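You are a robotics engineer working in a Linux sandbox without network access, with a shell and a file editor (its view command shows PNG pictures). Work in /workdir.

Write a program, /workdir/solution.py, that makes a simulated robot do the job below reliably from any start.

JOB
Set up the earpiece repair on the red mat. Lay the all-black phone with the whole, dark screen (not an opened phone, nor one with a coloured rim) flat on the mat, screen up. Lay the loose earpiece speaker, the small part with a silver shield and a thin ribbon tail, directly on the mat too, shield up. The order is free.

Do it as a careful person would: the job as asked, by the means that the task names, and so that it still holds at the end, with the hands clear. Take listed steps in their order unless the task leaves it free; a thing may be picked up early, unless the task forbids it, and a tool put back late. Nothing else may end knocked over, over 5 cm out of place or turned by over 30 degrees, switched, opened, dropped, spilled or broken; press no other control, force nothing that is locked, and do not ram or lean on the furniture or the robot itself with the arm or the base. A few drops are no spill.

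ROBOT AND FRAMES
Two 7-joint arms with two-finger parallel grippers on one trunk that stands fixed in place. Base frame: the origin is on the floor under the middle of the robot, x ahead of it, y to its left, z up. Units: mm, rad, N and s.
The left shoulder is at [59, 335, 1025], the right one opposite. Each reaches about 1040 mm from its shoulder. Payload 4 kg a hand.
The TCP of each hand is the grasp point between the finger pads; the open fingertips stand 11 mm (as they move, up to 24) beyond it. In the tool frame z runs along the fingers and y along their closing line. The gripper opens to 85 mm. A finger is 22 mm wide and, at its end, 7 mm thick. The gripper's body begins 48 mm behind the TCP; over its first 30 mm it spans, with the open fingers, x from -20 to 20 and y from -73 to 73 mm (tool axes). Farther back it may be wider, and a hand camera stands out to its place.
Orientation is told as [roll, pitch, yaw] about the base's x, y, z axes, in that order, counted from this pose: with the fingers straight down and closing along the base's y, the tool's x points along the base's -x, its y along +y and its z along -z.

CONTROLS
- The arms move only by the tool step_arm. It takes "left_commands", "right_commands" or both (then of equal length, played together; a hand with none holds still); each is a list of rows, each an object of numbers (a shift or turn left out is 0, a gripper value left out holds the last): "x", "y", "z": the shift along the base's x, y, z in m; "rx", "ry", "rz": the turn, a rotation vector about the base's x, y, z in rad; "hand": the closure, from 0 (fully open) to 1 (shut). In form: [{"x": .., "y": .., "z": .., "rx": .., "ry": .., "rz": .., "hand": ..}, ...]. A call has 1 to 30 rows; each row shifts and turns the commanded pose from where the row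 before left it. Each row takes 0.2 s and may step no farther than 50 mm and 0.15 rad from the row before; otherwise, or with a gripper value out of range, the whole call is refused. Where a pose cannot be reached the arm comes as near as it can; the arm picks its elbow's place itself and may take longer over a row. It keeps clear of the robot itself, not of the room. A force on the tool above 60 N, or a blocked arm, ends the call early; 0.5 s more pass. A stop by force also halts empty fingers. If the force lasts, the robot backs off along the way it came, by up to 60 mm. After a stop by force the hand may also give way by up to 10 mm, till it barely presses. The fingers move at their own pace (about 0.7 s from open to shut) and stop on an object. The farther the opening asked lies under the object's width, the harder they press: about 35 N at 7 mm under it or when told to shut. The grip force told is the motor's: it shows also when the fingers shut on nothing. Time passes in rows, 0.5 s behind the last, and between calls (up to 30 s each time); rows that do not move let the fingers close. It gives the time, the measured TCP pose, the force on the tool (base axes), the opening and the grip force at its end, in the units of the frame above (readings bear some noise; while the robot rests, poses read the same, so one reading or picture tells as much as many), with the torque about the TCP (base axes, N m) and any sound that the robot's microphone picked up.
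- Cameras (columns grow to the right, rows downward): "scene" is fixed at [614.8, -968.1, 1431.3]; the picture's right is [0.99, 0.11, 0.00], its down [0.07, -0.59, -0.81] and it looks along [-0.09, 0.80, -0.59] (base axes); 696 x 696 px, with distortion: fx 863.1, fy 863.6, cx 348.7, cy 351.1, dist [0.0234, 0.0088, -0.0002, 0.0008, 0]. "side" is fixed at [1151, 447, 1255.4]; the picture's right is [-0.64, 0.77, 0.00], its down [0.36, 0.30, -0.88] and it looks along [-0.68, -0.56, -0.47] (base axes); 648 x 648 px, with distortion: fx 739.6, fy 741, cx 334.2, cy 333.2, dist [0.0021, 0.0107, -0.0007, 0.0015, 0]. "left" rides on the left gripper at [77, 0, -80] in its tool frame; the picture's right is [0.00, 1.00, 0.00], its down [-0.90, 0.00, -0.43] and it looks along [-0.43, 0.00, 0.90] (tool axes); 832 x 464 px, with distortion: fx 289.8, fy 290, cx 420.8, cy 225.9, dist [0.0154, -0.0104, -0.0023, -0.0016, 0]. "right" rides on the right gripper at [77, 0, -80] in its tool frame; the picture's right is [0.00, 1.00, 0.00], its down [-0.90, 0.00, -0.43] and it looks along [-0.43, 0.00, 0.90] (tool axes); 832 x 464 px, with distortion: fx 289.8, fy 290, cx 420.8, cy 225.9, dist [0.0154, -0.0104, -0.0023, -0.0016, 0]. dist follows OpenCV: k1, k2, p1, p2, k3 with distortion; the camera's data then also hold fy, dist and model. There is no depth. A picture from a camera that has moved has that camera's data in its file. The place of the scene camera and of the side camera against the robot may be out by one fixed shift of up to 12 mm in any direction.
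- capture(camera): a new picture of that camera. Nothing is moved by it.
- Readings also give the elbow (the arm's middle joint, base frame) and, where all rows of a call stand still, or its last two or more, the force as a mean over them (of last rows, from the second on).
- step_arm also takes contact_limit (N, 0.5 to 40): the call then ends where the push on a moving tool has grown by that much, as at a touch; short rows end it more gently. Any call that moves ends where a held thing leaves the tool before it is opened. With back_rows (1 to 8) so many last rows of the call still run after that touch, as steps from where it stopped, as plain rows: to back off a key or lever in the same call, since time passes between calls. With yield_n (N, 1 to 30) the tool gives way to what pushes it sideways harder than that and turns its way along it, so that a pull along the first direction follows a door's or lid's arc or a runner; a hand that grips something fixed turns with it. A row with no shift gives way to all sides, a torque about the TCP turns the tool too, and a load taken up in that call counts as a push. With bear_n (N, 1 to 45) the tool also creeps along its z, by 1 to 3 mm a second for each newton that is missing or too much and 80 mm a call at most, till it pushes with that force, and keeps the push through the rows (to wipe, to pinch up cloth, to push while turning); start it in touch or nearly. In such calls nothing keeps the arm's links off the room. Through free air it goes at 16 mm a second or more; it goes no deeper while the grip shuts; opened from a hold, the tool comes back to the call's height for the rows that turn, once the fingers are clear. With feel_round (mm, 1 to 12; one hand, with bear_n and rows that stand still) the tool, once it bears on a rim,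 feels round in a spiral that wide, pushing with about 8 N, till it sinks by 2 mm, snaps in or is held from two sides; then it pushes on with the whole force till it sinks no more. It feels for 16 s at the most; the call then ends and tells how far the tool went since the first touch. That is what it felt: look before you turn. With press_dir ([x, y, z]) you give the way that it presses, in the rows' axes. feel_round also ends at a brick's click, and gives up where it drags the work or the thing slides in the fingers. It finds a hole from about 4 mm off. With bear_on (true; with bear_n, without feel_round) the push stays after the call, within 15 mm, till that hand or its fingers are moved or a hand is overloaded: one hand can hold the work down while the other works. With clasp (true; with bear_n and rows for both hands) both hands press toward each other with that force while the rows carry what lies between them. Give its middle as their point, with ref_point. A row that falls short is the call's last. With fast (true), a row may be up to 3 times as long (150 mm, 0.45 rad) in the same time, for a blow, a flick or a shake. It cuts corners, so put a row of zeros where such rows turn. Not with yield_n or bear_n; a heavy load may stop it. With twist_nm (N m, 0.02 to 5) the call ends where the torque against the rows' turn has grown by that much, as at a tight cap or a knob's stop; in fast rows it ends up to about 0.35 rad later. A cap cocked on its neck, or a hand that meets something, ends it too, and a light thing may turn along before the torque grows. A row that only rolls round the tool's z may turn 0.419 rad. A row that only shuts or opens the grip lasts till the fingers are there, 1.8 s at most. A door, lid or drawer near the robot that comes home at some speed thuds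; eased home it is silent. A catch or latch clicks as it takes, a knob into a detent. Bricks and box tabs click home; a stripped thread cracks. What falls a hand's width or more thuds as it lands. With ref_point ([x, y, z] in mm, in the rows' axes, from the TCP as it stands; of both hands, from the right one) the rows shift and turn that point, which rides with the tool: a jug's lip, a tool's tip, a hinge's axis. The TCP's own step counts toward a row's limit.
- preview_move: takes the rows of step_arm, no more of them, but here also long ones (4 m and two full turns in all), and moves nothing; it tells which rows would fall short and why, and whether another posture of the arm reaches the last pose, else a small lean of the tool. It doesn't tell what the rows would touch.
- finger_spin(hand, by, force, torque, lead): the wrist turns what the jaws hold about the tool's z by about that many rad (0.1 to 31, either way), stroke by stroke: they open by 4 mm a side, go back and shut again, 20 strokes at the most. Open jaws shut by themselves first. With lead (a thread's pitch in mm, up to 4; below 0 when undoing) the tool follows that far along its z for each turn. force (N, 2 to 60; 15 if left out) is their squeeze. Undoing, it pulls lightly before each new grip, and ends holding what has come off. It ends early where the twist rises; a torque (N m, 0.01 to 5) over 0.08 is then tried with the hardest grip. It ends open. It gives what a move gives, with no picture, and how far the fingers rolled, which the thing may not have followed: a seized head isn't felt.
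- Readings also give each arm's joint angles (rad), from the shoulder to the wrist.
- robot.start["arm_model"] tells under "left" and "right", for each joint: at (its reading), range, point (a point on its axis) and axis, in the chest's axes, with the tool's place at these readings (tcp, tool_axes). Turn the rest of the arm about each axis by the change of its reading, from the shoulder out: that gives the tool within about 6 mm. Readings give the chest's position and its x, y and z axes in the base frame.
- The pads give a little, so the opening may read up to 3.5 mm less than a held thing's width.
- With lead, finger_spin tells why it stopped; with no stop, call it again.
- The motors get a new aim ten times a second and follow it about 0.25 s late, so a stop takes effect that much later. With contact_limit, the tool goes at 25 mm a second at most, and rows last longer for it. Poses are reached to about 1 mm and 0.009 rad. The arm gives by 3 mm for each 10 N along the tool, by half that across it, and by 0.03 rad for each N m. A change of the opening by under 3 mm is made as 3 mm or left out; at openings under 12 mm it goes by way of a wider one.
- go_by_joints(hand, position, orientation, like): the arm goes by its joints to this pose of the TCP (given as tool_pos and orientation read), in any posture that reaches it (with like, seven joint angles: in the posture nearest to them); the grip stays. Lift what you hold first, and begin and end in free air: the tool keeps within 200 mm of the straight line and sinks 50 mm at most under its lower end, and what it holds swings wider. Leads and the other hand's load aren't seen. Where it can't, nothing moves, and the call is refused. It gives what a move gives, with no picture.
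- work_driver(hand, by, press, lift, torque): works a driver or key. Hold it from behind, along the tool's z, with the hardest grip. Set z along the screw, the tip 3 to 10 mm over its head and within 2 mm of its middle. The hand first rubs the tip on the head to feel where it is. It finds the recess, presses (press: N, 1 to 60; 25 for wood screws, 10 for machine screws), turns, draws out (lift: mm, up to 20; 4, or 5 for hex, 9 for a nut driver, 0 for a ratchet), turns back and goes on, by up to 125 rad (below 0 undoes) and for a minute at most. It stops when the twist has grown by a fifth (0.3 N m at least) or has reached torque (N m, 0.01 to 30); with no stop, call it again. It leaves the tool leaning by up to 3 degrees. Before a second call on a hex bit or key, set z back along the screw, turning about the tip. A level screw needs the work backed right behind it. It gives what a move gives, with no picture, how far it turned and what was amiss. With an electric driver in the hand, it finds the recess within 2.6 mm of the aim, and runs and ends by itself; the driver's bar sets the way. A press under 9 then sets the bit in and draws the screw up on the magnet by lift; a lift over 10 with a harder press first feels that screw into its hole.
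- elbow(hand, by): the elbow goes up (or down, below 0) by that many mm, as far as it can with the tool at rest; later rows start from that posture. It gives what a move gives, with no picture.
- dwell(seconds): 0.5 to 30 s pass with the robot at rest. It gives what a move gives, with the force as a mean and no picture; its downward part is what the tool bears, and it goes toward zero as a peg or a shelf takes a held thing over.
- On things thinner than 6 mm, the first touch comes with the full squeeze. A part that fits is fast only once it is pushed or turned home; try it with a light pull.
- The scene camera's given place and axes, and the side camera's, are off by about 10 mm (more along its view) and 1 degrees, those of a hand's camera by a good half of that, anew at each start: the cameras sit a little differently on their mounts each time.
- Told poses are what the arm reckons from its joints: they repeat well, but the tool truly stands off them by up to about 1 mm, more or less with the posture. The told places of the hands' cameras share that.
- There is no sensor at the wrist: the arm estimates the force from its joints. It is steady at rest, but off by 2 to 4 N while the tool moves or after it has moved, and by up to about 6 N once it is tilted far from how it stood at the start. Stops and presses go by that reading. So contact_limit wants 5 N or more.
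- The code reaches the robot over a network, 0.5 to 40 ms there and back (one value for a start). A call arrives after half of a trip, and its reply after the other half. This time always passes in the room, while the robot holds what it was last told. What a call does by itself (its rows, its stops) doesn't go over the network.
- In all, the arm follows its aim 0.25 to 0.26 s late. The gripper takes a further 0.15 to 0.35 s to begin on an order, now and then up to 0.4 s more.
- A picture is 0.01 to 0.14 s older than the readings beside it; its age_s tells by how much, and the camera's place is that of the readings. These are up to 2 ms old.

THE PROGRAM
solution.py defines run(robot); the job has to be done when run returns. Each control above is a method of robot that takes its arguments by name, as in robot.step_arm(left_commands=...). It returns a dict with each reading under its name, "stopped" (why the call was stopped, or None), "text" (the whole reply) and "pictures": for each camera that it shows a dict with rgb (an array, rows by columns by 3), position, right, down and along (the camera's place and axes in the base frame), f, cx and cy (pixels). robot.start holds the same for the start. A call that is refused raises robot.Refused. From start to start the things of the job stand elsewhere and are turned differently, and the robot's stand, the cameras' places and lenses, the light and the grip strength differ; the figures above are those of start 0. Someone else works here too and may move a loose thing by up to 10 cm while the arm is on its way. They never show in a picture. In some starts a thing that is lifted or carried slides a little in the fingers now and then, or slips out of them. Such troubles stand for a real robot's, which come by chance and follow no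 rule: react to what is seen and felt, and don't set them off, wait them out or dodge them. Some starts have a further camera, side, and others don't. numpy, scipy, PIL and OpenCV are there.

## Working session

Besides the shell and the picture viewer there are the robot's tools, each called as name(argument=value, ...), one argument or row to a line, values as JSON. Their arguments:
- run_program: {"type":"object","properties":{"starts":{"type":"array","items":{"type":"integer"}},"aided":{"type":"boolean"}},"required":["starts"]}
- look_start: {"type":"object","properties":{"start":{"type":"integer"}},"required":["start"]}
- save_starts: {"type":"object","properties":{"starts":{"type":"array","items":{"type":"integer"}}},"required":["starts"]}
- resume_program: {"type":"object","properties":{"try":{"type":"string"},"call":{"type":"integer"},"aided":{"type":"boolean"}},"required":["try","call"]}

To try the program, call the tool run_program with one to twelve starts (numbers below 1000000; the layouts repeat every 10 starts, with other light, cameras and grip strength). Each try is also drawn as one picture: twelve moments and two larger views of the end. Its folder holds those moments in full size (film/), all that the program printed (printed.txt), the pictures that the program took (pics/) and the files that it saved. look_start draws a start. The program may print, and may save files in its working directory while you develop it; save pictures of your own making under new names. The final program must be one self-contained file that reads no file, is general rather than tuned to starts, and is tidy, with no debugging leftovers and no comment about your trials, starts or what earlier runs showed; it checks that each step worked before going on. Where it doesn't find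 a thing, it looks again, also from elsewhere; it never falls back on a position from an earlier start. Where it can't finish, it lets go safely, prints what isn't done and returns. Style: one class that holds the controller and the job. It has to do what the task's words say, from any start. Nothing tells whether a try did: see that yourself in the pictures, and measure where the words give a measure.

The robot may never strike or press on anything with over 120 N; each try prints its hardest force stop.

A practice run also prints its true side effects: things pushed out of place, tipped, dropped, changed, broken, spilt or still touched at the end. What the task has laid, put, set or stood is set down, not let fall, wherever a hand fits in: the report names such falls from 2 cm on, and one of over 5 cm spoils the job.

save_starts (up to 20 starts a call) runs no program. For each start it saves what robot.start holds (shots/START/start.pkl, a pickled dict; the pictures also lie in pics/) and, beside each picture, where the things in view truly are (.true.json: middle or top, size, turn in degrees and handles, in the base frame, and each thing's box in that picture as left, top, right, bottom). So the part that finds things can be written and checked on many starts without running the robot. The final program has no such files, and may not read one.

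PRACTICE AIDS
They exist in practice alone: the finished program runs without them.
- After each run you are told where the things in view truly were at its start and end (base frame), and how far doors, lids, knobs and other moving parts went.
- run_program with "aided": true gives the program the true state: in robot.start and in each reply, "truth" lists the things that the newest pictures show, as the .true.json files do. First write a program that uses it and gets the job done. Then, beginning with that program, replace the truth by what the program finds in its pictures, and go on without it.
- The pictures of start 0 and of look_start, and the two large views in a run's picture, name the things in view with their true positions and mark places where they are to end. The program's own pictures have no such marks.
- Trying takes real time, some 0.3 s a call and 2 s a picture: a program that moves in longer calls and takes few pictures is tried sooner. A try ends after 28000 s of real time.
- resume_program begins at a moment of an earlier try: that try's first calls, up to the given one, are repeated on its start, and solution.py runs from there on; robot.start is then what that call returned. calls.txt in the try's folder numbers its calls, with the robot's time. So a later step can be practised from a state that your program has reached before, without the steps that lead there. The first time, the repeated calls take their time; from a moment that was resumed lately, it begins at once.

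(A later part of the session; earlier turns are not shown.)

View /tmp/scene.png

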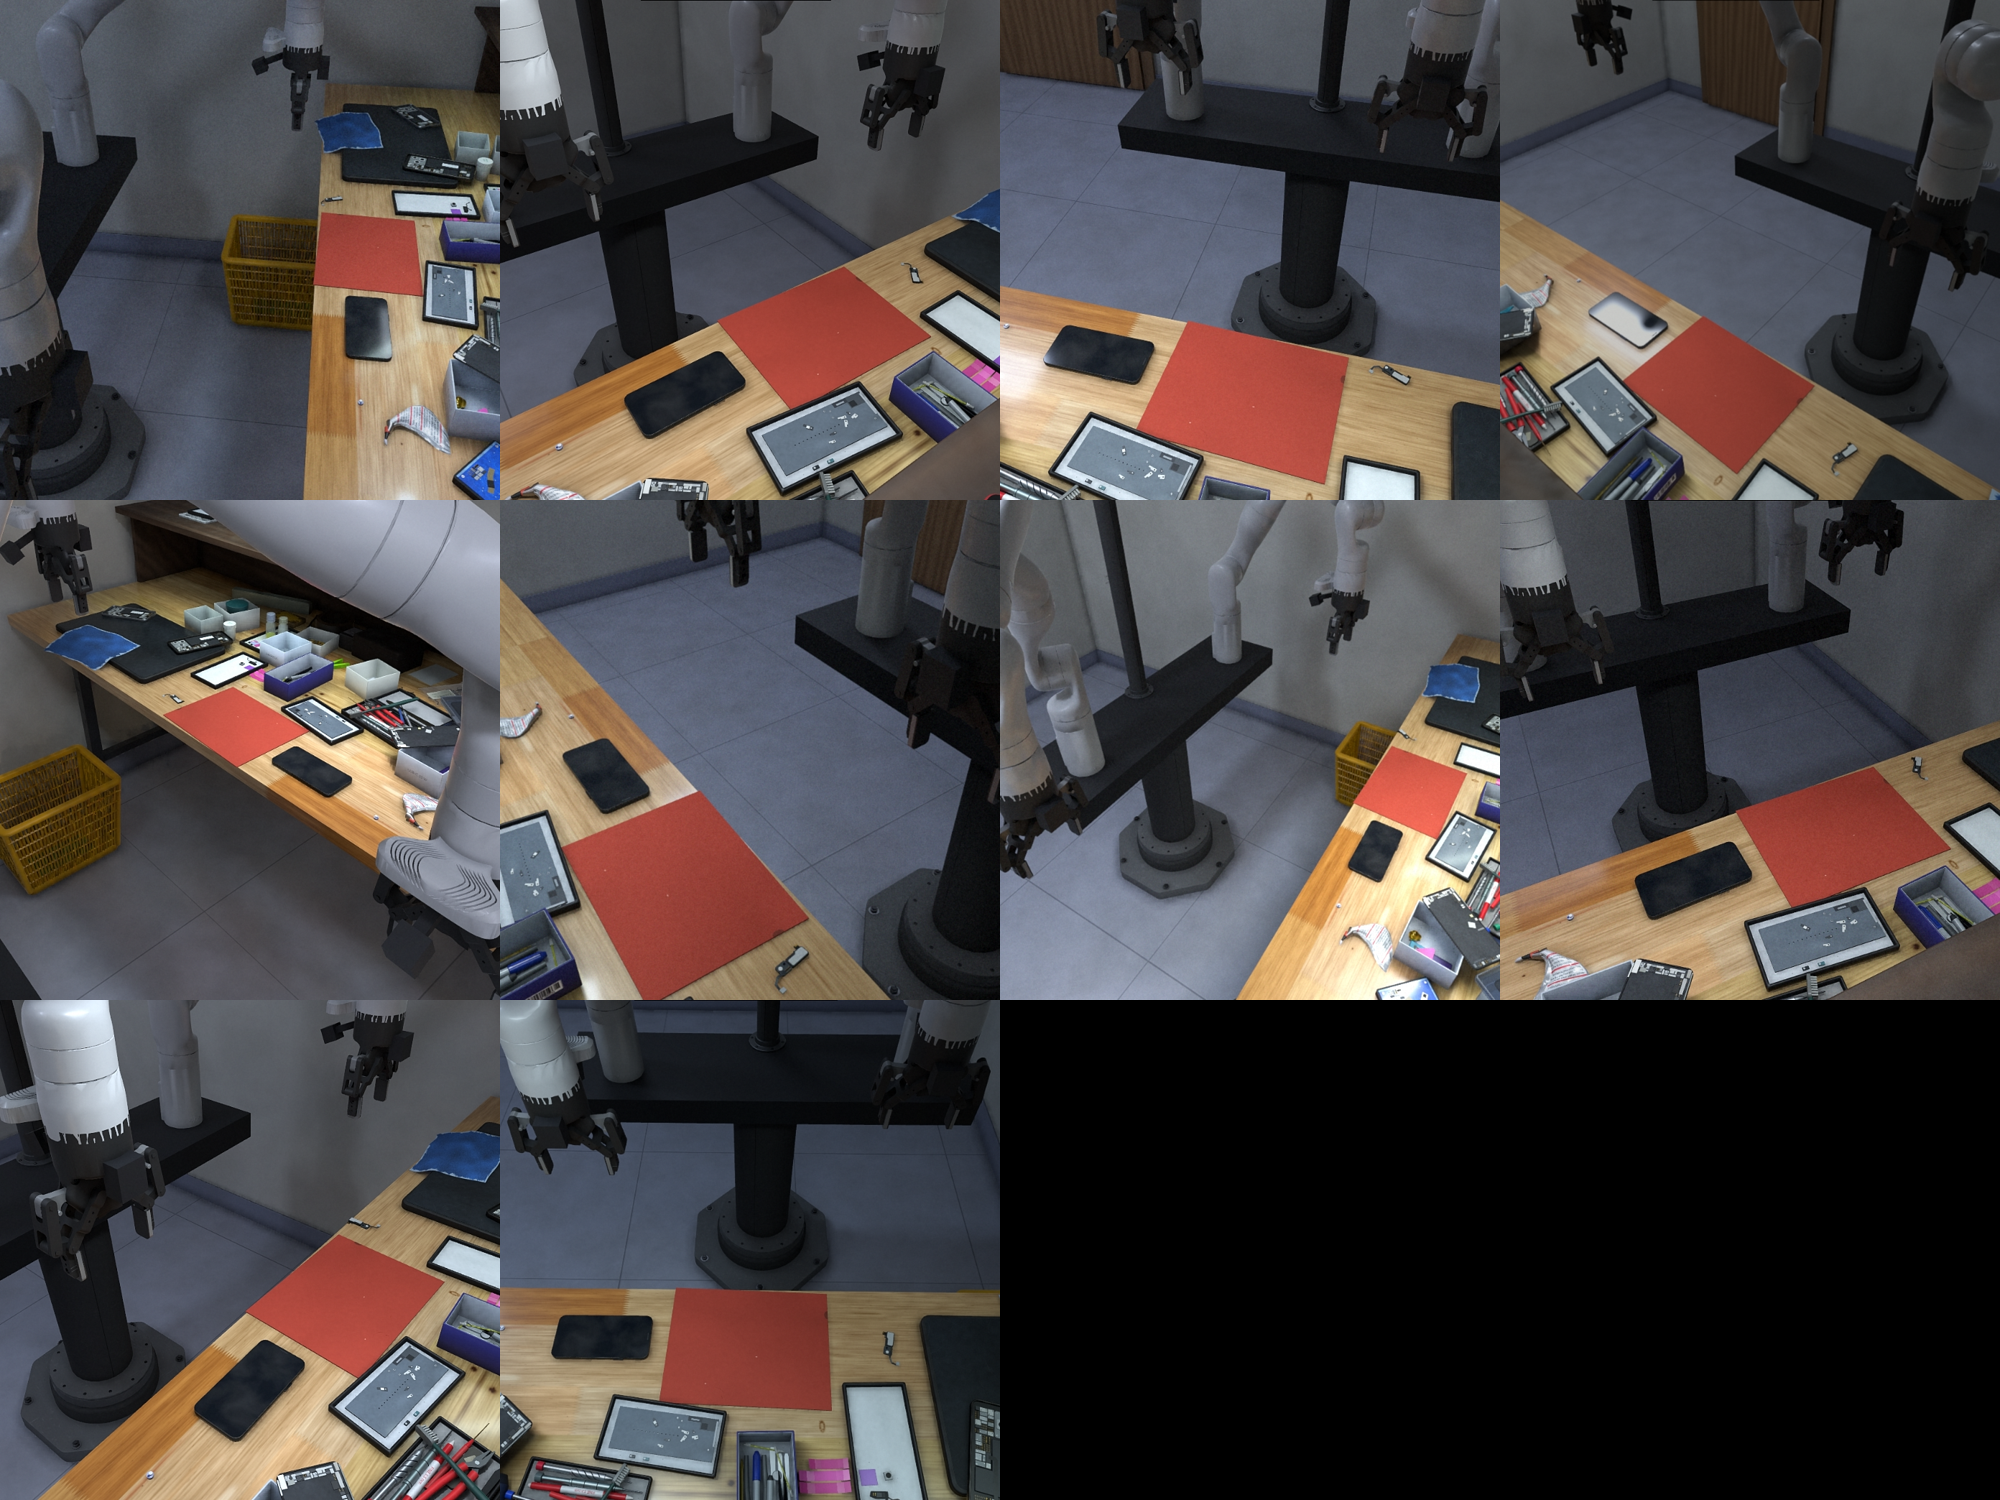

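View /tmp/left.png

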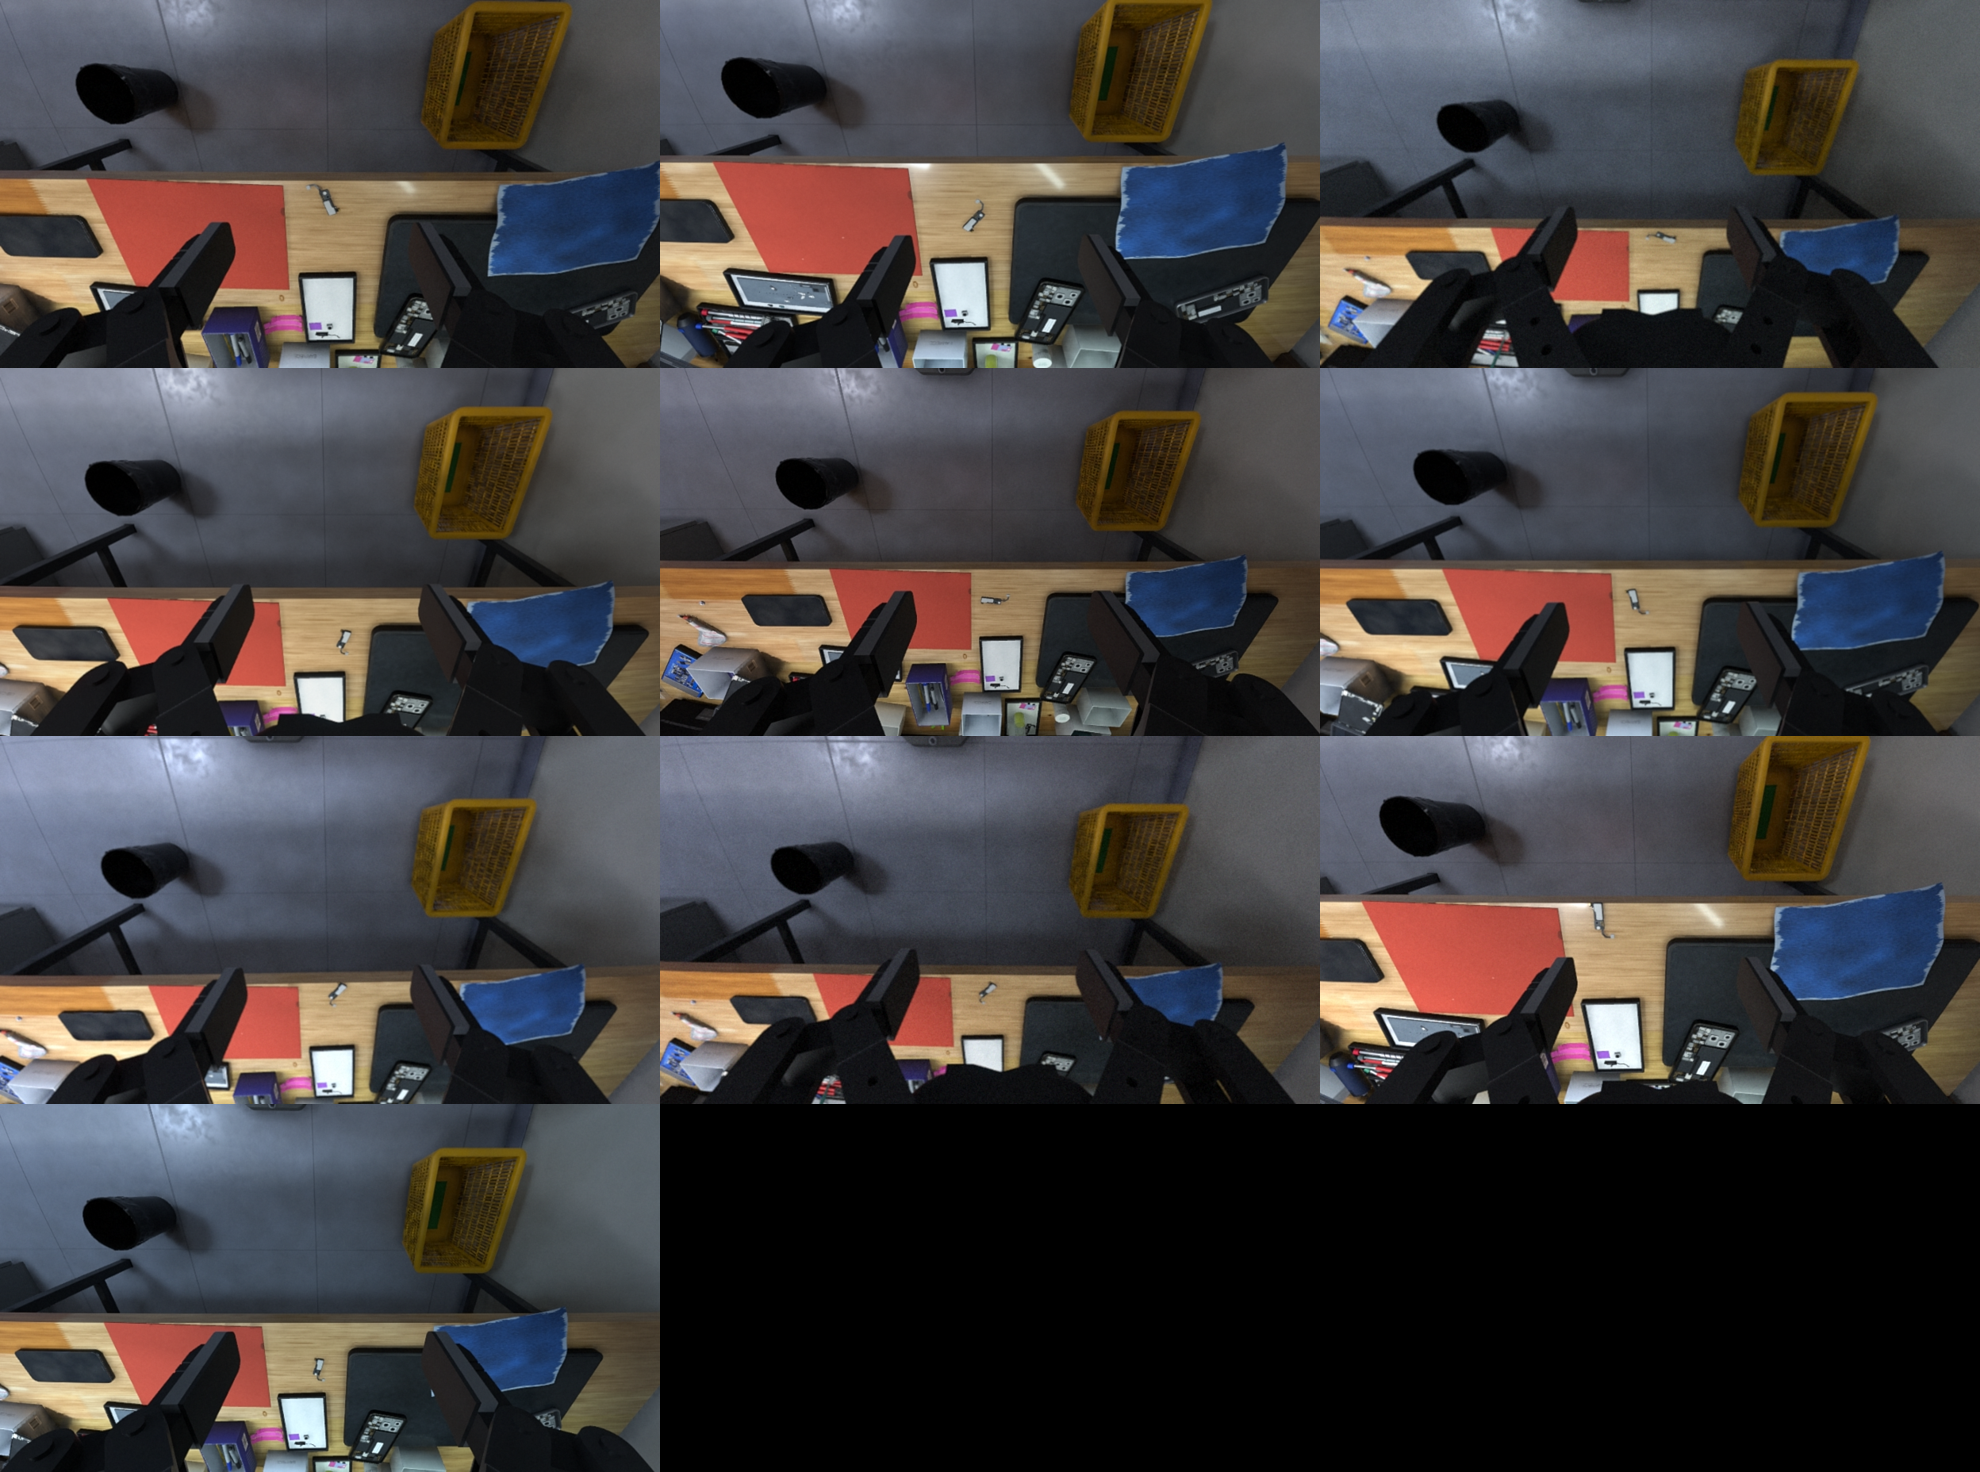

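```bash
cd /workdir; python3 -c "
import json,glob
allnames={}
for i in range(20):
    T={}
    for f in glob.glob(f'shots/{i}/pics/*.true.json'):
        for t in json.load(open(f))['things']: T[(t['name'],tuple(t['centre']))]=t
    print(i)
    for (n,c),t in T.items():
        allnames.setdefault(n,[]).append((i,c,t.get('size'),t.get('yaw')))
        if n in('black phone','red silicone mat','shielded earpiece speaker'): print('   ',n,c,t['size'],t['yaw'],t['tilt'],t['foot_top_z'])
for n,v in allnames.items(): print(n,len(v),v[0], v[-1])
"
```

```text
0
    black phone (740.0, -210.0, 753.0) [72.0, 147.0, 6.0] 0.0 0 [750.0, 756.0]
    red silicone mat (749.0, 15.0, 751.0) [249.0, 194.0, 2.0] -92.0 0 [750.0, 752.0]
    shielded earpiece speaker (677.0, 195.0, 752.0) [53.0, 30.0, 4.0] -160.0 0 [750.0, 754.0]
1
    black phone (690.0, -210.0, 753.0) [72.0, 147.0, 6.0] 0.0 0 [750.0, 756.0]
    red silicone mat (699.0, 15.0, 751.0) [249.0, 194.0, 2.0] -92.0 0 [750.0, 752.0]
    shielded earpiece speaker (682.0, 226.0, 752.0) [53.0, 30.0, 4.0] 140.0 0 [750.0, 754.0]
2
    black phone (790.0, -210.0, 753.0) [72.0, 147.0, 6.0] 0.0 0 [750.0, 756.0]
    red silicone mat (799.0, 14.0, 751.0) [249.0, 194.0, 2.0] -92.0 0 [750.0, 752.0]
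    shielded earpiece speaker (721.0, 202.0, 752.0) [53.0, 30.0, 4.0] -115.0 0 [750.0, 754.0]
3
    black phone (790.0, -210.0, 753.0) [72.0, 147.0, 6.0] 0.0 0 [750.0, 756.0]
    red silicone mat (799.0, 14.0, 751.0) [249.0, 194.0, 2.0] -92.0 0 [750.0, 752.0]
    shielded earpiece speaker (789.0, 241.0, 752.0) [53.0, 30.0, 4.0] -19.0 0 [750.0, 754.0]
4
    black phone (740.0, -210.0, 753.0) [72.0, 147.0, 6.0] 0.0 0 [750.0, 756.0]
    red silicone mat (749.0, 15.0, 751.0) [249.0, 194.0, 2.0] -92.0 0 [750.0, 752.0]
    shielded earpiece speaker (715.0, 185.0, 752.0) [53.0, 30.0, 4.0] 82.0 0 [750.0, 754.0]
5
    black phone (690.0, -210.0, 753.0) [72.0, 147.0, 6.0] 0.0 0 [750.0, 756.0]
    red silicone mat (699.0, 14.0, 751.0) [249.0, 194.0, 2.0] -92.0 0 [750.0, 752.0]
    shielded earpiece speaker (660.0, 179.0, 752.0) [53.0, 30.0, 4.0] 9.0 0 [750.0, 754.0]
6
    black phone (790.0, -210.0, 753.0) [72.0, 147.0, 6.0] 0.0 0 [750.0, 756.0]
    red silicone mat (799.0, 14.0, 751.0) [249.0, 194.0, 2.0] -92.0 0 [750.0, 752.0]
    shielded earpiece speaker (726.0, 208.0, 752.0) [53.0, 30.0, 4.0] -37.0 0 [750.0, 754.0]
7
    black phone (790.0, -210.0, 753.0) [72.0, 147.0, 6.0] 0.0 0 [750.0, 756.0]
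    red silicone mat (799.0, 15.0, 751.0) [249.0, 194.0, 2.0] -92.0 0 [750.0, 752.0]
    shielded earpiece speaker (743.0, 209.0, 752.0) [53.0, 30.0, 4.0] -43.0 0 [750.0, 754.0]
8
    black phone (690.0, -210.0, 753.0) [72.0, 147.0, 6.0] 0.0 0 [750.0, 756.0]
    red silicone mat (699.0, 14.0, 751.0) [249.0, 194.0, 2.0] -92.0 0 [750.0, 752.0]
    shielded earpiece speaker (625.0, 197.0, 752.0) [53.0, 30.0, 4.0] -1.0 0 [750.0, 754.0]
9
    black phone (740.0, -260.0, 753.0) [72.0, 147.0, 6.0] 0.0 0 [750.0, 756.0]
    red silicone mat (749.0, -35.0, 751.0) [249.0, 194.0, 2.0] -92.0 0 [750.0, 752.0]
    shielded earpiece speaker (752.0, 184.0, 752.0) [53.0, 30.0, 4.0] -14.0 0 [750.0, 754.0]
10
    black phone (740.0, -210.0, 753.0) [72.0, 147.0, 6.0] 0.0 0 [750.0, 756.0]
    red silicone mat (749.0, 15.0, 751.0) [249.0, 194.0, 2.0] -92.0 0 [750.0, 752.0]
    shielded earpiece speaker (677.0, 195.0, 752.0) [53.0, 30.0, 4.0] -160.0 0 [750.0, 754.0]
11
    black phone (690.0, -210.0, 753.0) [72.0, 147.0, 6.0] 0.0 0 [750.0, 756.0]
    red silicone mat (699.0, 14.0, 751.0) [249.0, 194.0, 2.0] -92.0 0 [750.0, 752.0]
    shielded earpiece speaker (682.0, 226.0, 752.0) [53.0, 30.0, 4.0] 140.0 0 [750.0, 754.0]
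12
    black phone (790.0, -210.0, 753.0) [72.0, 147.0, 6.0] 0.0 0 [750.0, 756.0]
    red silicone mat (799.0, 14.0, 751.0) [249.0, 194.0, 2.0] -92.0 0 [750.0, 752.0]
    shielded earpiece speaker (721.0, 202.0, 752.0) [53.0, 30.0, 4.0] -115.0 0 [750.0, 754.0]
13
    black phone (790.0, -210.0, 753.0) [72.0, 147.0, 6.0] 0.0 0 [750.0, 756.0]
    red silicone mat (799.0, 15.0, 751.0) [249.0, 194.0, 2.0] -92.0 0 [750.0, 752.0]
    shielded earpiece speaker (789.0, 241.0, 752.0) [53.0, 30.0, 4.0] -19.0 0 [750.0, 754.0]
14
    black phone (740.0, -210.0, 753.0) [72.0, 147.0, 6.0] 0.0 0 [750.0, 756.0]
    red silicone mat (749.0, 15.0, 751.0) [249.0, 194.0, 2.0] -92.0 0 [750.0, 752.0]
    shielded earpiece speaker (715.0, 185.0, 752.0) [53.0, 30.0, 4.0] 82.0 0 [750.0, 754.0]
15
    black phone (690.0, -210.0, 753.0) [72.0, 147.0, 6.0] 0.0 0 [750.0, 756.0]
    red silicone mat (699.0, 15.0, 751.0) [249.0, 194.0, 2.0] -92.0 0 [750.0, 752.0]
    shielded earpiece speaker (660.0, 179.0, 752.0) [53.0, 30.0, 4.0] 9.0 0 [750.0, 754.0]
16
    black phone (790.0, -210.0, 753.0) [72.0, 147.0, 6.0] 0.0 0 [750.0, 756.0]
    red silicone mat (799.0, 14.0, 751.0) [249.0, 194.0, 2.0] -92.0 0 [750.0, 752.0]
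    shielded earpiece speaker (726.0, 208.0, 752.0) [53.0, 30.0, 4.0] -37.0 0 [750.0, 754.0]
17
    black phone (790.0, -210.0, 753.0) [72.0, 147.0, 6.0] 0.0 0 [750.0, 756.0]
    red silicone mat (799.0, 15.0, 751.0) [249.0, 194.0, 2.0] -92.0 0 [750.0, 752.0]
    shielded earpiece speaker (743.0, 209.0, 752.0) [53.0, 30.0, 4.0] -43.0 0 [750.0, 754.0]
18
    black phone (690.0, -210.0, 753.0) [72.0, 147.0, 6.0] 0.0 0 [750.0, 756.0]
    red silicone mat (699.0, 14.0, 751.0) [249.0, 194.0, 2.0] -92.0 0 [750.0, 752.0]
    shielded earpiece speaker (625.0, 197.0, 752.0) [53.0, 30.0, 4.0] -1.0 0 [750.0, 754.0]
19
    black phone (740.0, -260.0, 753.0) [72.0, 147.0, 6.0] 0.0 0 [750.0, 756.0]
    red silicone mat (749.0, -36.0, 751.0) [249.0, 194.0, 2.0] -92.0 0 [750.0, 752.0]
    shielded earpiece speaker (752.0, 184.0, 752.0) [53.0, 30.0, 4.0] -14.0 0 [750.0, 754.0]
black phone 20 (0, (740.0, -210.0, 753.0), [72.0, 147.0, 6.0], 0.0) (19, (740.0, -260.0, 753.0), [72.0, 147.0, 6.0], 0.0)
red silicone mat 20 (0, (749.0, 15.0, 751.0), [249.0, 194.0, 2.0], -92.0) (19, (749.0, -36.0, 751.0), [249.0, 194.0, 2.0], -92.0)
shielded earpiece speaker 20 (0, (677.0, 195.0, 752.0), [53.0, 30.0, 4.0], -160.0) (19, (752.0, 184.0, 752.0), [53.0, 30.0, 4.0], -14.0)
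left foam tray 10 (0, (898.0, 201.0, 755.0), [92.0, 176.0, 11.0], -89.0) (19, (898.0, 151.0, 755.0), [92.0, 176.0, 11.0], -89.0)
pink film strip 8 (0, (923.0, 125.0, 753.0), [53.0, 13.0, 6.0], -88.0) (15, (888.0, 118.0, 754.0), [67.0, 13.0, 8.0], -88.0)
camera module 4 (0, (938.0, 202.0, 758.0), [10.0, 10.0, 6.0], -80.0) (15, (888.0, 202.0, 758.0), [10.0, 10.0, 6.0], -80.0)
purple film scrap 3 (0, (940.0, 176.0, 755.0), [22.0, 20.0, 1.0], -86.0) (15, (890.0, 176.0, 755.0), [22.0, 20.0, 1.0], -86.0)
cotton swab 2 (0, (905.0, 38.0, 757.0), [56.0, 4.0, 4.0], -101.0) (0, (935.0, 63.0, 760.0), [66.0, 4.0, 4.0], 19.0)
opened phone 4 (0, (923.0, 347.0, 770.0), [78.0, 160.0, 8.0], -105.0) (15, (873.0, 347.0, 770.0), [78.0, 160.0, 8.0], -105.0)
denim rag 9 (0, (715.0, 538.0, 762.0), None, None) (19, (715.0, 488.0, 762.0), None, None)
black flex cable 2 (0, (965.0, 197.0, 756.0), [43.0, 17.0, 2.0], -90.0) (15, (915.0, 197.0, 756.0), [43.0, 17.0, 2.0], -90.0)
black work pad 4 (0, (832.0, 502.0, 758.0), [440.0, 262.0, 16.0], -90.0) (15, (782.0, 502.0, 758.0), [440.0, 262.0, 16.0], -90.0)
small bracket 22 (0, (892.0, -57.0, 757.0), [8.0, 5.0, 1.0], -80.0) (18, (842.0, -57.0, 757.0), [8.0, 5.0, 1.0], -80.0)
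small glue cap 14 (1, (675.0, -371.0, 751.0), [8.0, 8.0, 3.0], -90.0) (19, (725.0, -421.0, 751.0), [8.0, 8.0, 3.0], -90.0)
black phone display 14 (1, (690.0, -210.0, 757.0), [72.0, 147.0, 2.0], 0.0) (19, (740.0, -260.0, 757.0), [72.0, 147.0, 2.0], 0.0)
black phone side button 13 (1, (726.0, -182.0, 753.0), None, None) (19, (776.0, -232.0, 753.0), None, None)
squeezed glue tube 12 (1, (748.0, -406.0, 757.0), [78.0, 90.0, 15.0], -90.0) (18, (748.0, -406.0, 757.0), [78.0, 90.0, 15.0], -90.0)
right white box 6 (1, (842.0, -368.0, 778.0), [95.0, 94.0, 55.0], -93.0) (16, (942.0, -369.0, 778.0), [95.0, 94.0, 55.0], -93.0)
removed phone display 6 (1, (874.0, -331.0, 807.0), [66.0, 136.0, 3.0], -128.0) (16, (974.0, -331.0, 807.0), [66.0, 136.0, 3.0], -128.0)
grey display backplate 5 (5, (837.0, -100.0, 756.0), [143.0, 58.0, 2.0], -97.0) (18, (837.0, -100.0, 756.0), [143.0, 58.0, 2.0], -97.0)
screw tray 5 (5, (838.0, -103.0, 755.0), [167.0, 90.0, 11.0], -98.0) (18, (838.0, -103.0, 755.0), [167.0, 90.0, 11.0], -98.0)
brass wool ball 1 (7, (914.0, -361.0, 760.0), [19.0, 22.0, 13.0], -90.0) (7, (914.0, -361.0, 760.0), [19.0, 22.0, 13.0], -90.0)
purple pick case 2 (8, (862.0, -392.0, 758.0), [30.0, 38.0, 7.0], -93.0) (10, (912.0, -392.0, 758.0), [30.0, 38.0, 7.0], -93.0)
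speaker grille 1 (9, (917.0, -190.0, 756.0), [8.0, 4.0, 2.0], -98.0) (9, (917.0, -190.0, 756.0), [8.0, 4.0, 2.0], -98.0)
red capped screwdriver swivel 1 (10, (931.0, -259.0, 760.0), None, None) (10, (931.0, -259.0, 760.0), None, None)
grey screwdriver swivel 1 (10, (946.0, -257.0, 761.0), None, None) (10, (946.0, -257.0, 761.0), None, None)
```

```bash
cd /workdir; python3 -c "
import pickle,json,glob
import numpy as np
np.set_printoptions(precision=3,suppress=True)
from scipy.spatial.transform import Rotation as R
for i in range(20):
    s=pickle.load(open(f'shots/{i}/start.pkl','rb'))
    for h in ['left','right']:
        p=s['pictures'][h]
        Rt=R.from_euler('xyz',s[h+'_orientation']).as_matrix()@np.diag([-1,1,-1])
        print(i,h,(Rt.T@(p['position']-s[h+'_tool_pos'])).round(1),Rt.T@p['along'],Rt.T@p['right'],p['f'],p['rgb'].shape[:2], np.array(s[h+'_joint angles']).round(2))
m=s['arm_model']['left'];P=np.array(m['point']);print(np.linalg.norm(P[3]-P[1]),np.linalg.norm(P[5]-P[3]),np.linalg.norm(P[5]-m['tcp']))
"
python3 -c "
from PIL import Image
import json
W=Image.new('RGB',(1500,600))
k=0
for i,c in [(1,'left'),(8,'left'),(5,'scene'),(2,'scene'),(3,'scene'),(5,'left'),(2,'side'),(9,'side'),(7,'side'),(15,'scene')]:
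    t=[t for t in json.load(open(f'/workdir/shots/{i}/pics/000_{c}.true.json'))['things'] if 'earpiece' in t['name']]
    if not t or 'box' not in t[0]: continue
    b=t[0]['box'];cx,cy=(b[0]+b[2])//2,(b[1]+b[3])//2
    W.paste(Image.open(f'/workdir/shots/{i}/pics/000_{c}.png').crop((cx-50,cy-50,cx+50,cy+50)).resize((300,300),Image.BICUBIC),((k%5)*300,(k//5)*300));k+=1
W.save('/tmp/a.png')
"
```

```text
0 left [ 76.8   0.4 -80. ] [-0.429  0.     0.903] [ 0.  1. -0.] 289.8 (464, 832) [-0.18  0.8  -0.86  1.26  0.6   1.33  2.49]
0 right [ 76.3  -0.9 -79.7] [-0.429  0.001  0.903] [-0.     1.    -0.002] 289.8 (464, 832) [-0.72  0.46  0.06  1.54 -0.03  1.15 -2.35]
1 left [ 76.7   0.1 -80.1] [-0.43  -0.001  0.903] [0.    1.    0.001] 289.8 (464, 832) [-0.28  0.7  -0.77  1.37  0.49  1.26  2.62]
1 right [ 77.5  -0.3 -80. ] [-0.43  -0.001  0.903] [0.    1.    0.001] 289.8 (464, 832) [-0.5   0.74 -1.09  1.41  0.66  1.38  2.54]
2 left [ 75.   -0.  -76.4] [-0.43  -0.002  0.903] [0.001 1.    0.002] 289.8 (464, 832) [-0.15  0.55 -0.76  1.46  0.38  1.29  2.51]
2 right [ 77.4   0.5 -79.8] [-0.429 -0.001  0.903] [-0.001  1.     0.001] 289.8 (464, 832) [-0.26  0.52 -0.89  1.38  0.4   1.43  2.51]
3 left [ 76.8   0.5 -80.1] [-0.432 -0.     0.902] [-0.  1.  0.] 289.8 (464, 832) [-0.32  0.77 -0.99  1.42  0.65  1.3   2.43]
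3 right [ 76.1  -0.3 -79.9] [-0.431 -0.001  0.902] [-0.002  1.    -0.   ] 289.8 (464, 832) [-0.55  0.42  0.29  1.42 -0.12  1.33 -2.29]
4 left [ 77.    0.5 -80.2] [-0.43  -0.     0.903] [-0.  1.  0.] 289.8 (464, 832) [-0.14  0.51 -0.74  1.39  0.34  1.38  2.54]
4 right [ 76.6  -0.8 -79.7] [-0.431 -0.     0.903] [-0.001  1.     0.   ] 289.8 (464, 832) [-0.76  0.46  0.02  1.54 -0.01  1.13 -2.36]
5 left [ 76.8  -0.2 -79.9] [-0.431 -0.     0.902] [0.001 1.    0.001] 289.8 (464, 832) [-0.23  0.55 -0.8   1.56  0.41  1.21  2.5 ]
5 right [ 77.5  -0.4 -79.8] [-0.43   0.001  0.903] [ 0.001  1.    -0.001] 289.8 (464, 832) [-0.1   0.55 -0.76  1.33  0.37  1.41  2.5 ]
6 left [ 76.9  -0.6 -80.1] [-0.43   0.003  0.903] [ 0.002  1.    -0.003] 289.8 (464, 832) [-0.16  0.53 -0.71  1.53  0.36  1.22  2.53]
6 right [ 77.8   0.3 -79.7] [-0.43   0.002  0.903] [ 0.     1.    -0.002] 289.8 (464, 832) [-0.64  0.44  0.17  1.5  -0.08  1.21 -2.31]
7 left [ 77.2   0.1 -79.8] [-0.431  0.002  0.902] [ 0.002  1.    -0.002] 289.8 (464, 832) [-0.23  0.47 -0.72  1.54  0.32  1.25  2.61]
7 right [ 76.6   0.4 -79.9] [-0.43   0.003  0.903] [ 0.001  1.    -0.003] 289.8 (464, 832) [-0.51  0.78 -1.12  1.44  0.7   1.35  2.5 ]
8 left [ 77.   -0.1 -80. ] [-0.431 -0.     0.902] [-0.001  1.    -0.   ] 289.8 (464, 832) [-0.4   0.77 -0.98  1.42  0.64  1.29  2.52]
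8 right [ 76.4   0.3 -79.9] [-0.43  -0.     0.903] [-0.001  1.    -0.   ] 289.8 (464, 832) [-0.49  0.78 -1.12  1.42  0.7   1.37  2.49]
9 left [ 76.9  -0.1 -79.9] [-0.428 -0.001  0.904] [-0.001  1.     0.   ] 289.8 (464, 832) [-0.2   0.52 -0.74  1.52  0.36  1.25  2.55]
9 right [ 77.9   0.3 -79.8] [-0.429 -0.001  0.903] [-0.001  1.     0.   ] 289.8 (464, 832) [-0.48  0.83 -1.15  1.42  0.75  1.38  2.46]
10 left [ 76.9  -0.  -80.1] [-0.431  0.001  0.902] [ 0.001  1.    -0.001] 289.8 (464, 832) [-0.05  0.49 -0.62  1.32  0.28  1.42  2.58]
10 right [ 77.4  -0.3 -79.6] [-0.43   0.     0.903] [0.001 1.    0.   ] 289.8 (464, 832) [-0.47  0.78 -1.1   1.4   0.69  1.38  2.5 ]
11 left [ 77.    0.4 -79.9] [-0.431  0.001  0.902] [ 0.001  1.    -0.   ] 289.8 (464, 832) [-0.17  0.52 -0.74  1.47  0.35  1.29  2.54]
11 right [ 76.1  -0.1 -79.9] [-0.431 -0.     0.902] [-0.  1.  0.] 289.8 (464, 832) [-0.19  0.54 -0.84  1.37  0.4   1.41  2.5 ]
12 left [ 76.8  -0.3 -79.9] [-0.432  0.002  0.902] [ 0.     1.    -0.003] 289.8 (464, 832) [-0.12  0.61 -0.78  1.47  0.44  1.24  2.43]
12 right [ 76.9   0.5 -80.3] [-0.43   0.002  0.903] [ 0.001  1.    -0.002] 289.8 (464, 832) [-0.78  0.49 -0.04  1.58  0.02  1.07 -2.4 ]
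13 left [ 77.1   0.  -80. ] [-0.43   0.001  0.903] [ 0.001  1.    -0.001] 289.8 (464, 832) [-0.22  0.38 -0.61  1.48  0.22  1.35  2.74]
13 right [ 76.6  -0.5 -79.7] [-0.43   0.001  0.903] [0.002 1.    0.   ] 289.8 (464, 832) [-0.46  0.66 -1.    1.46  0.56  1.33  2.57]
14 left [ 76.    0.3 -78.9] [-0.43  -0.     0.903] [-0.001  1.     0.   ] 289.8 (464, 832) [ 0.01  0.51 -0.49  1.47  0.25  1.23  2.61]
14 right [ 77.2  -1.  -79.7] [-0.43   0.001  0.903] [ 0.     1.    -0.001] 289.8 (464, 832) [-0.24  0.55 -0.9   1.41  0.43  1.39  2.48]
15 left [ 76.7  -0.2 -80.2] [-0.431 -0.001  0.902] [0.001 1.    0.001] 289.8 (464, 832) [-0.37  0.77 -0.95  1.4   0.62  1.29  2.52]
15 right [ 77.7  -0.2 -79.7] [-0.431 -0.     0.902] [0. 1. 0.] 289.8 (464, 832) [-0.24  0.53 -0.79  1.55  0.39  1.23  2.53]
16 left [ 77.3   0.  -79.6] [-0.429  0.     0.903] [0.003 1.    0.001] 289.8 (464, 832) [-0.11  0.49 -0.59  1.54  0.29  1.19  2.61]
16 right [ 76.3   0.8 -79.6] [-0.429  0.     0.903] [0.002 1.    0.001] 289.8 (464, 832) [-0.43  0.78 -1.01  1.43  0.66  1.3   2.51]
17 left [ 76.4   0.3 -80. ] [-0.43   0.     0.903] [ 0.  1. -0.] 289.8 (464, 832) [-0.09  0.48 -0.65  1.35  0.29  1.4   2.59]
17 right [ 77.3  -0.3 -80.1] [-0.431  0.     0.902] [-0.001  1.    -0.001] 289.8 (464, 832) [-0.64  0.45  0.17  1.52 -0.08  1.17 -2.31]
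18 left [ 77.    0.2 -79.7] [-0.429 -0.001  0.903] [-0.001  1.     0.001] 289.8 (464, 832) [-0.15  0.44 -0.62  1.47  0.26  1.31  2.66]
18 right [ 76.9   0.6 -79.7] [-0.429 -0.002  0.903] [-0.     1.     0.002] 289.8 (464, 832) [-0.18  0.54 -0.81  1.4   0.39  1.37  2.5 ]
19 left [ 77.    0.  -79.8] [-0.43   0.001  0.903] [ 0.001  1.    -0.001] 289.8 (464, 832) [-0.13  0.62 -0.78  1.51  0.45  1.2   2.43]
19 right [ 77.1  -1.1 -79.9] [-0.43   0.     0.903] [0.002 1.    0.   ] 289.8 (464, 832) [-0.2   0.53 -0.85  1.38  0.4   1.41  2.5 ]
420.73488089294426 314.39328873244096 309.50003231017604
```

View /tmp/a.png

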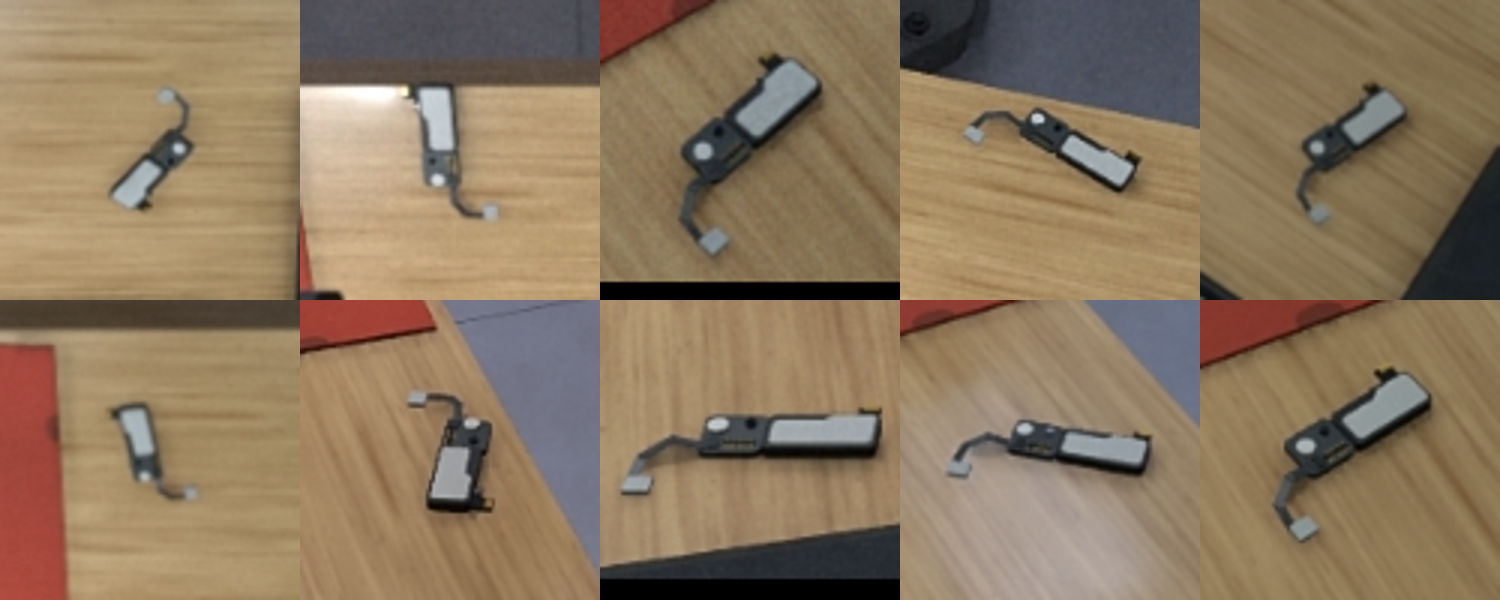

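```bash
cd /workdir; cat > solution.py <<'EOF'
import numpy as np, pickle
from scipy.spatial.transform import Rotation as Rot
DOWN=np.diag([-1.,1,-1])
def toolR(yaw,tilt=0,lean=0):
    # yaw: direction of the camera side; tilt: fingers swing toward it
    return Rot.from_euler('z',yaw+np.pi).as_matrix()@DOWN@Rot.from_euler('yx',[tilt,lean]).as_matrix()
class J:
    def __init__(s,robot):
        s.r=robot; s.last=robot.start; s.log=[]
    def pose(s,h):
        return np.array(s.last[h+'_tool_pos']),Rot.from_euler('xyz',s.last[h+'_orientation']).as_matrix()@DOWN
    def show(s,h,tag):
        L=s.last
        print(tag,L['clock'],L['stopped'],L[h+'_tool_pos'],L[h+'_orientation'],L[h+'_wrist_force'],L[h+'_width'],L[h+'_joint angles'],list(L.get('pictures',{})))
    def rows(s,h,p,R,step=40,hand=None):
        p0,R0=s.pose(h); d=np.array(p)-p0; rv=Rot.from_matrix(R@R0.T).as_rotvec()
        n=max(1,int(np.ceil(max(np.linalg.norm(d)/step,np.linalg.norm(rv)/.14))))
        row=dict(zip(['x','y','z','rx','ry','rz'],map(float,np.r_[d/1000/n,rv/n])))
        if hand is not None: row['hand']=hand
        return [row]*n
    def move(s,h,p,R,step=40,hand=None,**k):
        s.last=s.r.step_arm(**{h+'_commands':s.rows(h,p,R,step,hand)},**k); s.show(h,'move %s'%np.round(p,1))
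    def joints(s,h,p,R,like):
        s.last=s.r.go_by_joints(hand=h,position=list(map(float,p)),orientation=list(map(float,Rot.from_matrix(R@DOWN).as_euler('xyz'))),like=like); s.show(h,'joints')
    def snap(s,h):
        r=s.r.capture(camera=h); s.log.append((h,r)); return r
    def run(s):
        T={t['name']:t for t in s.last['truth']}
        m=np.array(T['red silicone mat']['centre']); sp=np.array(T['shielded earpiece speaker']['centre']); ph=np.array(T['black phone']['centre'])
        d=np.radians
        for h,sg in(('left',1),('right',-1)):
            s.joints(h,[600,sg*250,960],toolR(0,d(25)),[0,0.6,0,1.4,0,1.0,0])
        print(s.last['text'])
        r=s.snap('left'); print(r['text'], list(r))
        s.snap('right')
        for h,sg in(('left',1),('right',-1)):
            for yaw,tilt,dist,off in((0,25,300,50),(-50,25,260,40),(50,25,260,40),(0,5,220,40)):
                R=toolR(d(yaw),d(tilt))
                cam=np.array([77,0,-80.]); al=np.array([-.43,0,.903]); dn=np.array([-.903,0,-.43])
                p=m+R@(-cam-al*dist+dn*off)
                s.move(h,p,R); s.snap(h)
            if h=='left':
                print(s.last['text'])
                for dist in(200,140):
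                    R=toolR(0,d(20)); p=sp+R@(-cam-al*dist+dn*0); s.move(h,p,R); s.snap(h)
                R=toolR(0,0); p=np.array([m[0]-70,m[1]+240,800.])
                s.move(h,p+[0,0,60],R)
                for w in(85,78,72,50,30,12,0):
                    s.move(h,[p[0],p[1],785],R,hand=1-w/85)
                    s.move(h,[p[0],p[1],785],R,hand=1-w/85)
                    s.move(h,[p[0],p[1],757],R,step=1,contact_limit=6)
                    s.last=s.r.dwell(seconds=0.5); s.show(h,'  dwell w=%d'%w)
                    s.move(h,[p[0],p[1],785],R)
                print(s.last['text'])
                s.move(h,[p[0],p[1],860],R,hand=0)
            else:
                R=toolR(d(90),d(20),0)
                s.move(h,ph+[-60,-60,180],R); s.snap(h)
                s.move(h,ph+[-20,-30,100],R); s.snap(h)
                for lean in (0,2,-2):
                    R=toolR(d(90),d(20),d(lean))
                    print(lean,R[:,2],s.r.preview_move(**{h+'_commands':s.rows(h,ph+[0,-5,20],R)}))
                R=toolR(d(90),d(20),0)
                s.move(h,ph+[0,-15,50],R); s.snap(h)
            s.move(h,[600,sg*330,960],toolR(0,d(25)))
        pickle.dump(s.log,open('log1.pkl','wb'))
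def run(robot):
    J(robot).run()
EOF
```

```text
(no output)
```

run_program(
  starts=[3],
  aided=true,
)

```text
start 3: the program ran to its end; ended at 109 s after 72 calls; force stops 0; side effects: none; picture: runs/002_start3/film.png
truly, at the start (base frame, mm): black phone middle [790.0, -210.0, 753.0], turned 0.0 degrees; red silicone mat middle [799.0, 14.0, 751.0], turned -92.0 degrees; shielded earpiece speaker middle [789.0, 241.0, 752.0], turned -19.0 degrees; denim rag middle [765.0, 538.0, 762.0], its own corners [[676.0, 636.0, 740.0], [705.0, 422.0, 752.0], [851.0, 440.0, 767.0], [820.0, 655.0, 767.0]], 100% lying open; left foam tray middle [948.0, 201.0, 755.0], turned -89.0 degrees
truly, at the end (base frame, mm): black phone middle [790.0, -210.0, 753.0], turned 0.0 degrees; red silicone mat middle [799.0, 14.0, 751.0], turned -92.0 degrees; shielded earpiece speaker middle [789.0, 241.0, 752.0], turned -19.0 degrees; small glue cap middle [775.0, -371.0, 751.0], turned -90.0 degrees; black phone display middle [790.0, -210.0, 757.0], turned 0.0 degrees; squeezed glue tube middle [848.0, -406.0, 757.0], turned -90.0 degrees; denim rag middle [765.0, 538.0, 762.0], its own corners [[676.0, 636.0, 740.0], [705.0, 422.0, 752.0], [851.0, 440.0, 767.0], [820.0, 655.0, 767.0]], 100% lying open; black phone side button middle [826.0, -182.0, 753.0], slid to -0.0 (shut 0.0, open 1.0); brass wool ball middle [914.0, -361.0, 760.0], turned -90.0 degrees; black work pad middle [882.0, 502.0, 758.0], turned -91.0 degrees; teal opening lever middle [919.0, -406.0, 756.0], turned -3.0 degrees; right white box middle [942.0, -369.0, 778.0], turned -93.0 degrees; removed phone display middle [974.0, -331.0, 807.0], turned -128.0 degrees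; opened phone middle [973.0, 347.0, 770.0], turned -105.0 degrees; left foam tray middle [948.0, 201.0, 755.0], turned -89.0 degrees; red capped screwdriver swivel middle [981.0, -259.0, 760.0], turned to 0.0 degrees (shut 0.0, open 360.0)
truly, parts that move: black phone side button slides from 0 (shut) to 1 (open) mm: -0 at the start, -0 to -0 on the way, -0 at the end; red capped screwdriver swivel turns from 0 (shut) to 360 (open) degrees: 0 at the start, 0 to 0 on the way, 0 at the end; grey screwdriver swivel turns from 0 (shut) to 360 (open) degrees: 0.2 at the start, 0.2 to 0.2 on the way, 0.2 at the end
752.0]}, {'name': 'shielded earpiece speaker', 'centre': [789.0, 241.0, 752.0], 'size': [53.0, 30.0, 4.0], 'yaw': -19.0, 'tilt': 0, 'foot_top_z': [750.0, 754.0]}, {'name': 'black phone display', 'centre': [790.0, -210.0, 757.0], 'size': [72.0, 147.0, 2.0], 'yaw': 0.0, 'tilt': 0, 'foot_top_z': [756.0, 758.0]}, {'name': 'black phone side button', 'centre': [826.0, -182.0, 753.0], 'handles': [[827.0, -182.0, 753.0]], 'moves': 'slides', 'axis': [-1.0, 0.0, 0.0], 'now': -0.0, 'shut_open': [0.0, 1.0]}, {'name': 'small glue cap', 'centre': [775.0, -371.0, 751.0], 'size': [8.0, 8.0, 3.0], 'yaw': -90.0, 'tilt': 0, 'foot_top_z': [750.0, 753.0]}, {'name': 'squeezed glue tube', 'centre': [848.0, -406.0, 757.0], 'size': [78.0, 90.0, 15.0], 'yaw': -90.0, 'tilt': 0, 'foot_top_z': [749.0, 764.0]}, {'name': 'brass wool ball', 'centre': [914.0, -361.0, 760.0], 'size': [19.0, 22.0, 13.0], 'yaw': -90.0, 'tilt': 17, 'foot_top_z': [750.0, 769.0]}, {'name': 'small bracket', 'centre': [922.0, -115.0, 757.0], 'size': [13.0, 5.0, 1.0], 'yaw': -145.0, 'tilt': 0, 'foot_top_z': [757.0, 758.0]}, {'name': 'removed phone display', 'centre': [974.0, -331.0, 807.0], 'size': [66.0, 136.0, 3.0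], 'yaw': -128.0, 'tilt': 0, 'foot_top_z': [805.0, 808.0]}, {'name': 'right white box', 'centre': [942.0, -369.0, 778.0], 'size': [95.0, 94.0, 55.0], 'yaw': -93.0, 'tilt': 0, 'foot_top_z': [750.0, 805.0]}, {'name': 'red capped screwdriver swivel', 'centre': [981.0, -259.0, 760.0], 'moves': 'turns', 'axis': [-0.16, -0.99, 0.01], 'pivot': [981.0, -263.0, 761.0], 'now': 0.0, 'shut_open': [0.0, 360.0]}, {'name': 'grey display backplate', 'centre': [937.0, -100.0, 756.0], 'size': [143.0, 58.0, 2.0], 'yaw': -97.0, 'tilt': 0, 'foot_top_z': [755.0, 757.0]}, {'name': 'screw tray', 'centre': [938.0, -103.0, 755.0], 'size': [167.0, 90.0, 11.0], 'yaw': -98.0, 'tilt': 0, 'foot_top_z': [750.0, 761.0]}, {'name': 'speaker grille', 'centre': [967.0, -140.0, 756.0], 'size': [8.0, 4.0, 2.0], 'yaw': -98.0, 'tilt': 0, 'foot_top_z': [755.0, 757.0]}, {'name': 'red capped screwdriver', 'centre': [992.0, -195.0, 760.0], 'size': [120.0, 9.0, 9.0], 'yaw': -99.0, 'tilt': 1, 'foot_top_z': [754.0, 765.0]}], 'pictures': {}}
move [ 790. -225.  803.] 105.9 None [789.7, -224.2, 802.5] [0.0, 0.349, -1.571] [-0.9, -0.3, -0.3] 85.2 [-0.03, 1.438, -0.572, 0.134, 0.218, 1.574, 1.525] []
move [ 600 -330  960] 109.5 None [600.6, -330.7, 960.4] [-0.002, 0.434, -3.138] [1.3, -1.0, 0.5] 85.2 [-0.086, 0.37, -0.106, 1.801, 0.073, 0.539, -0.054] []
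```

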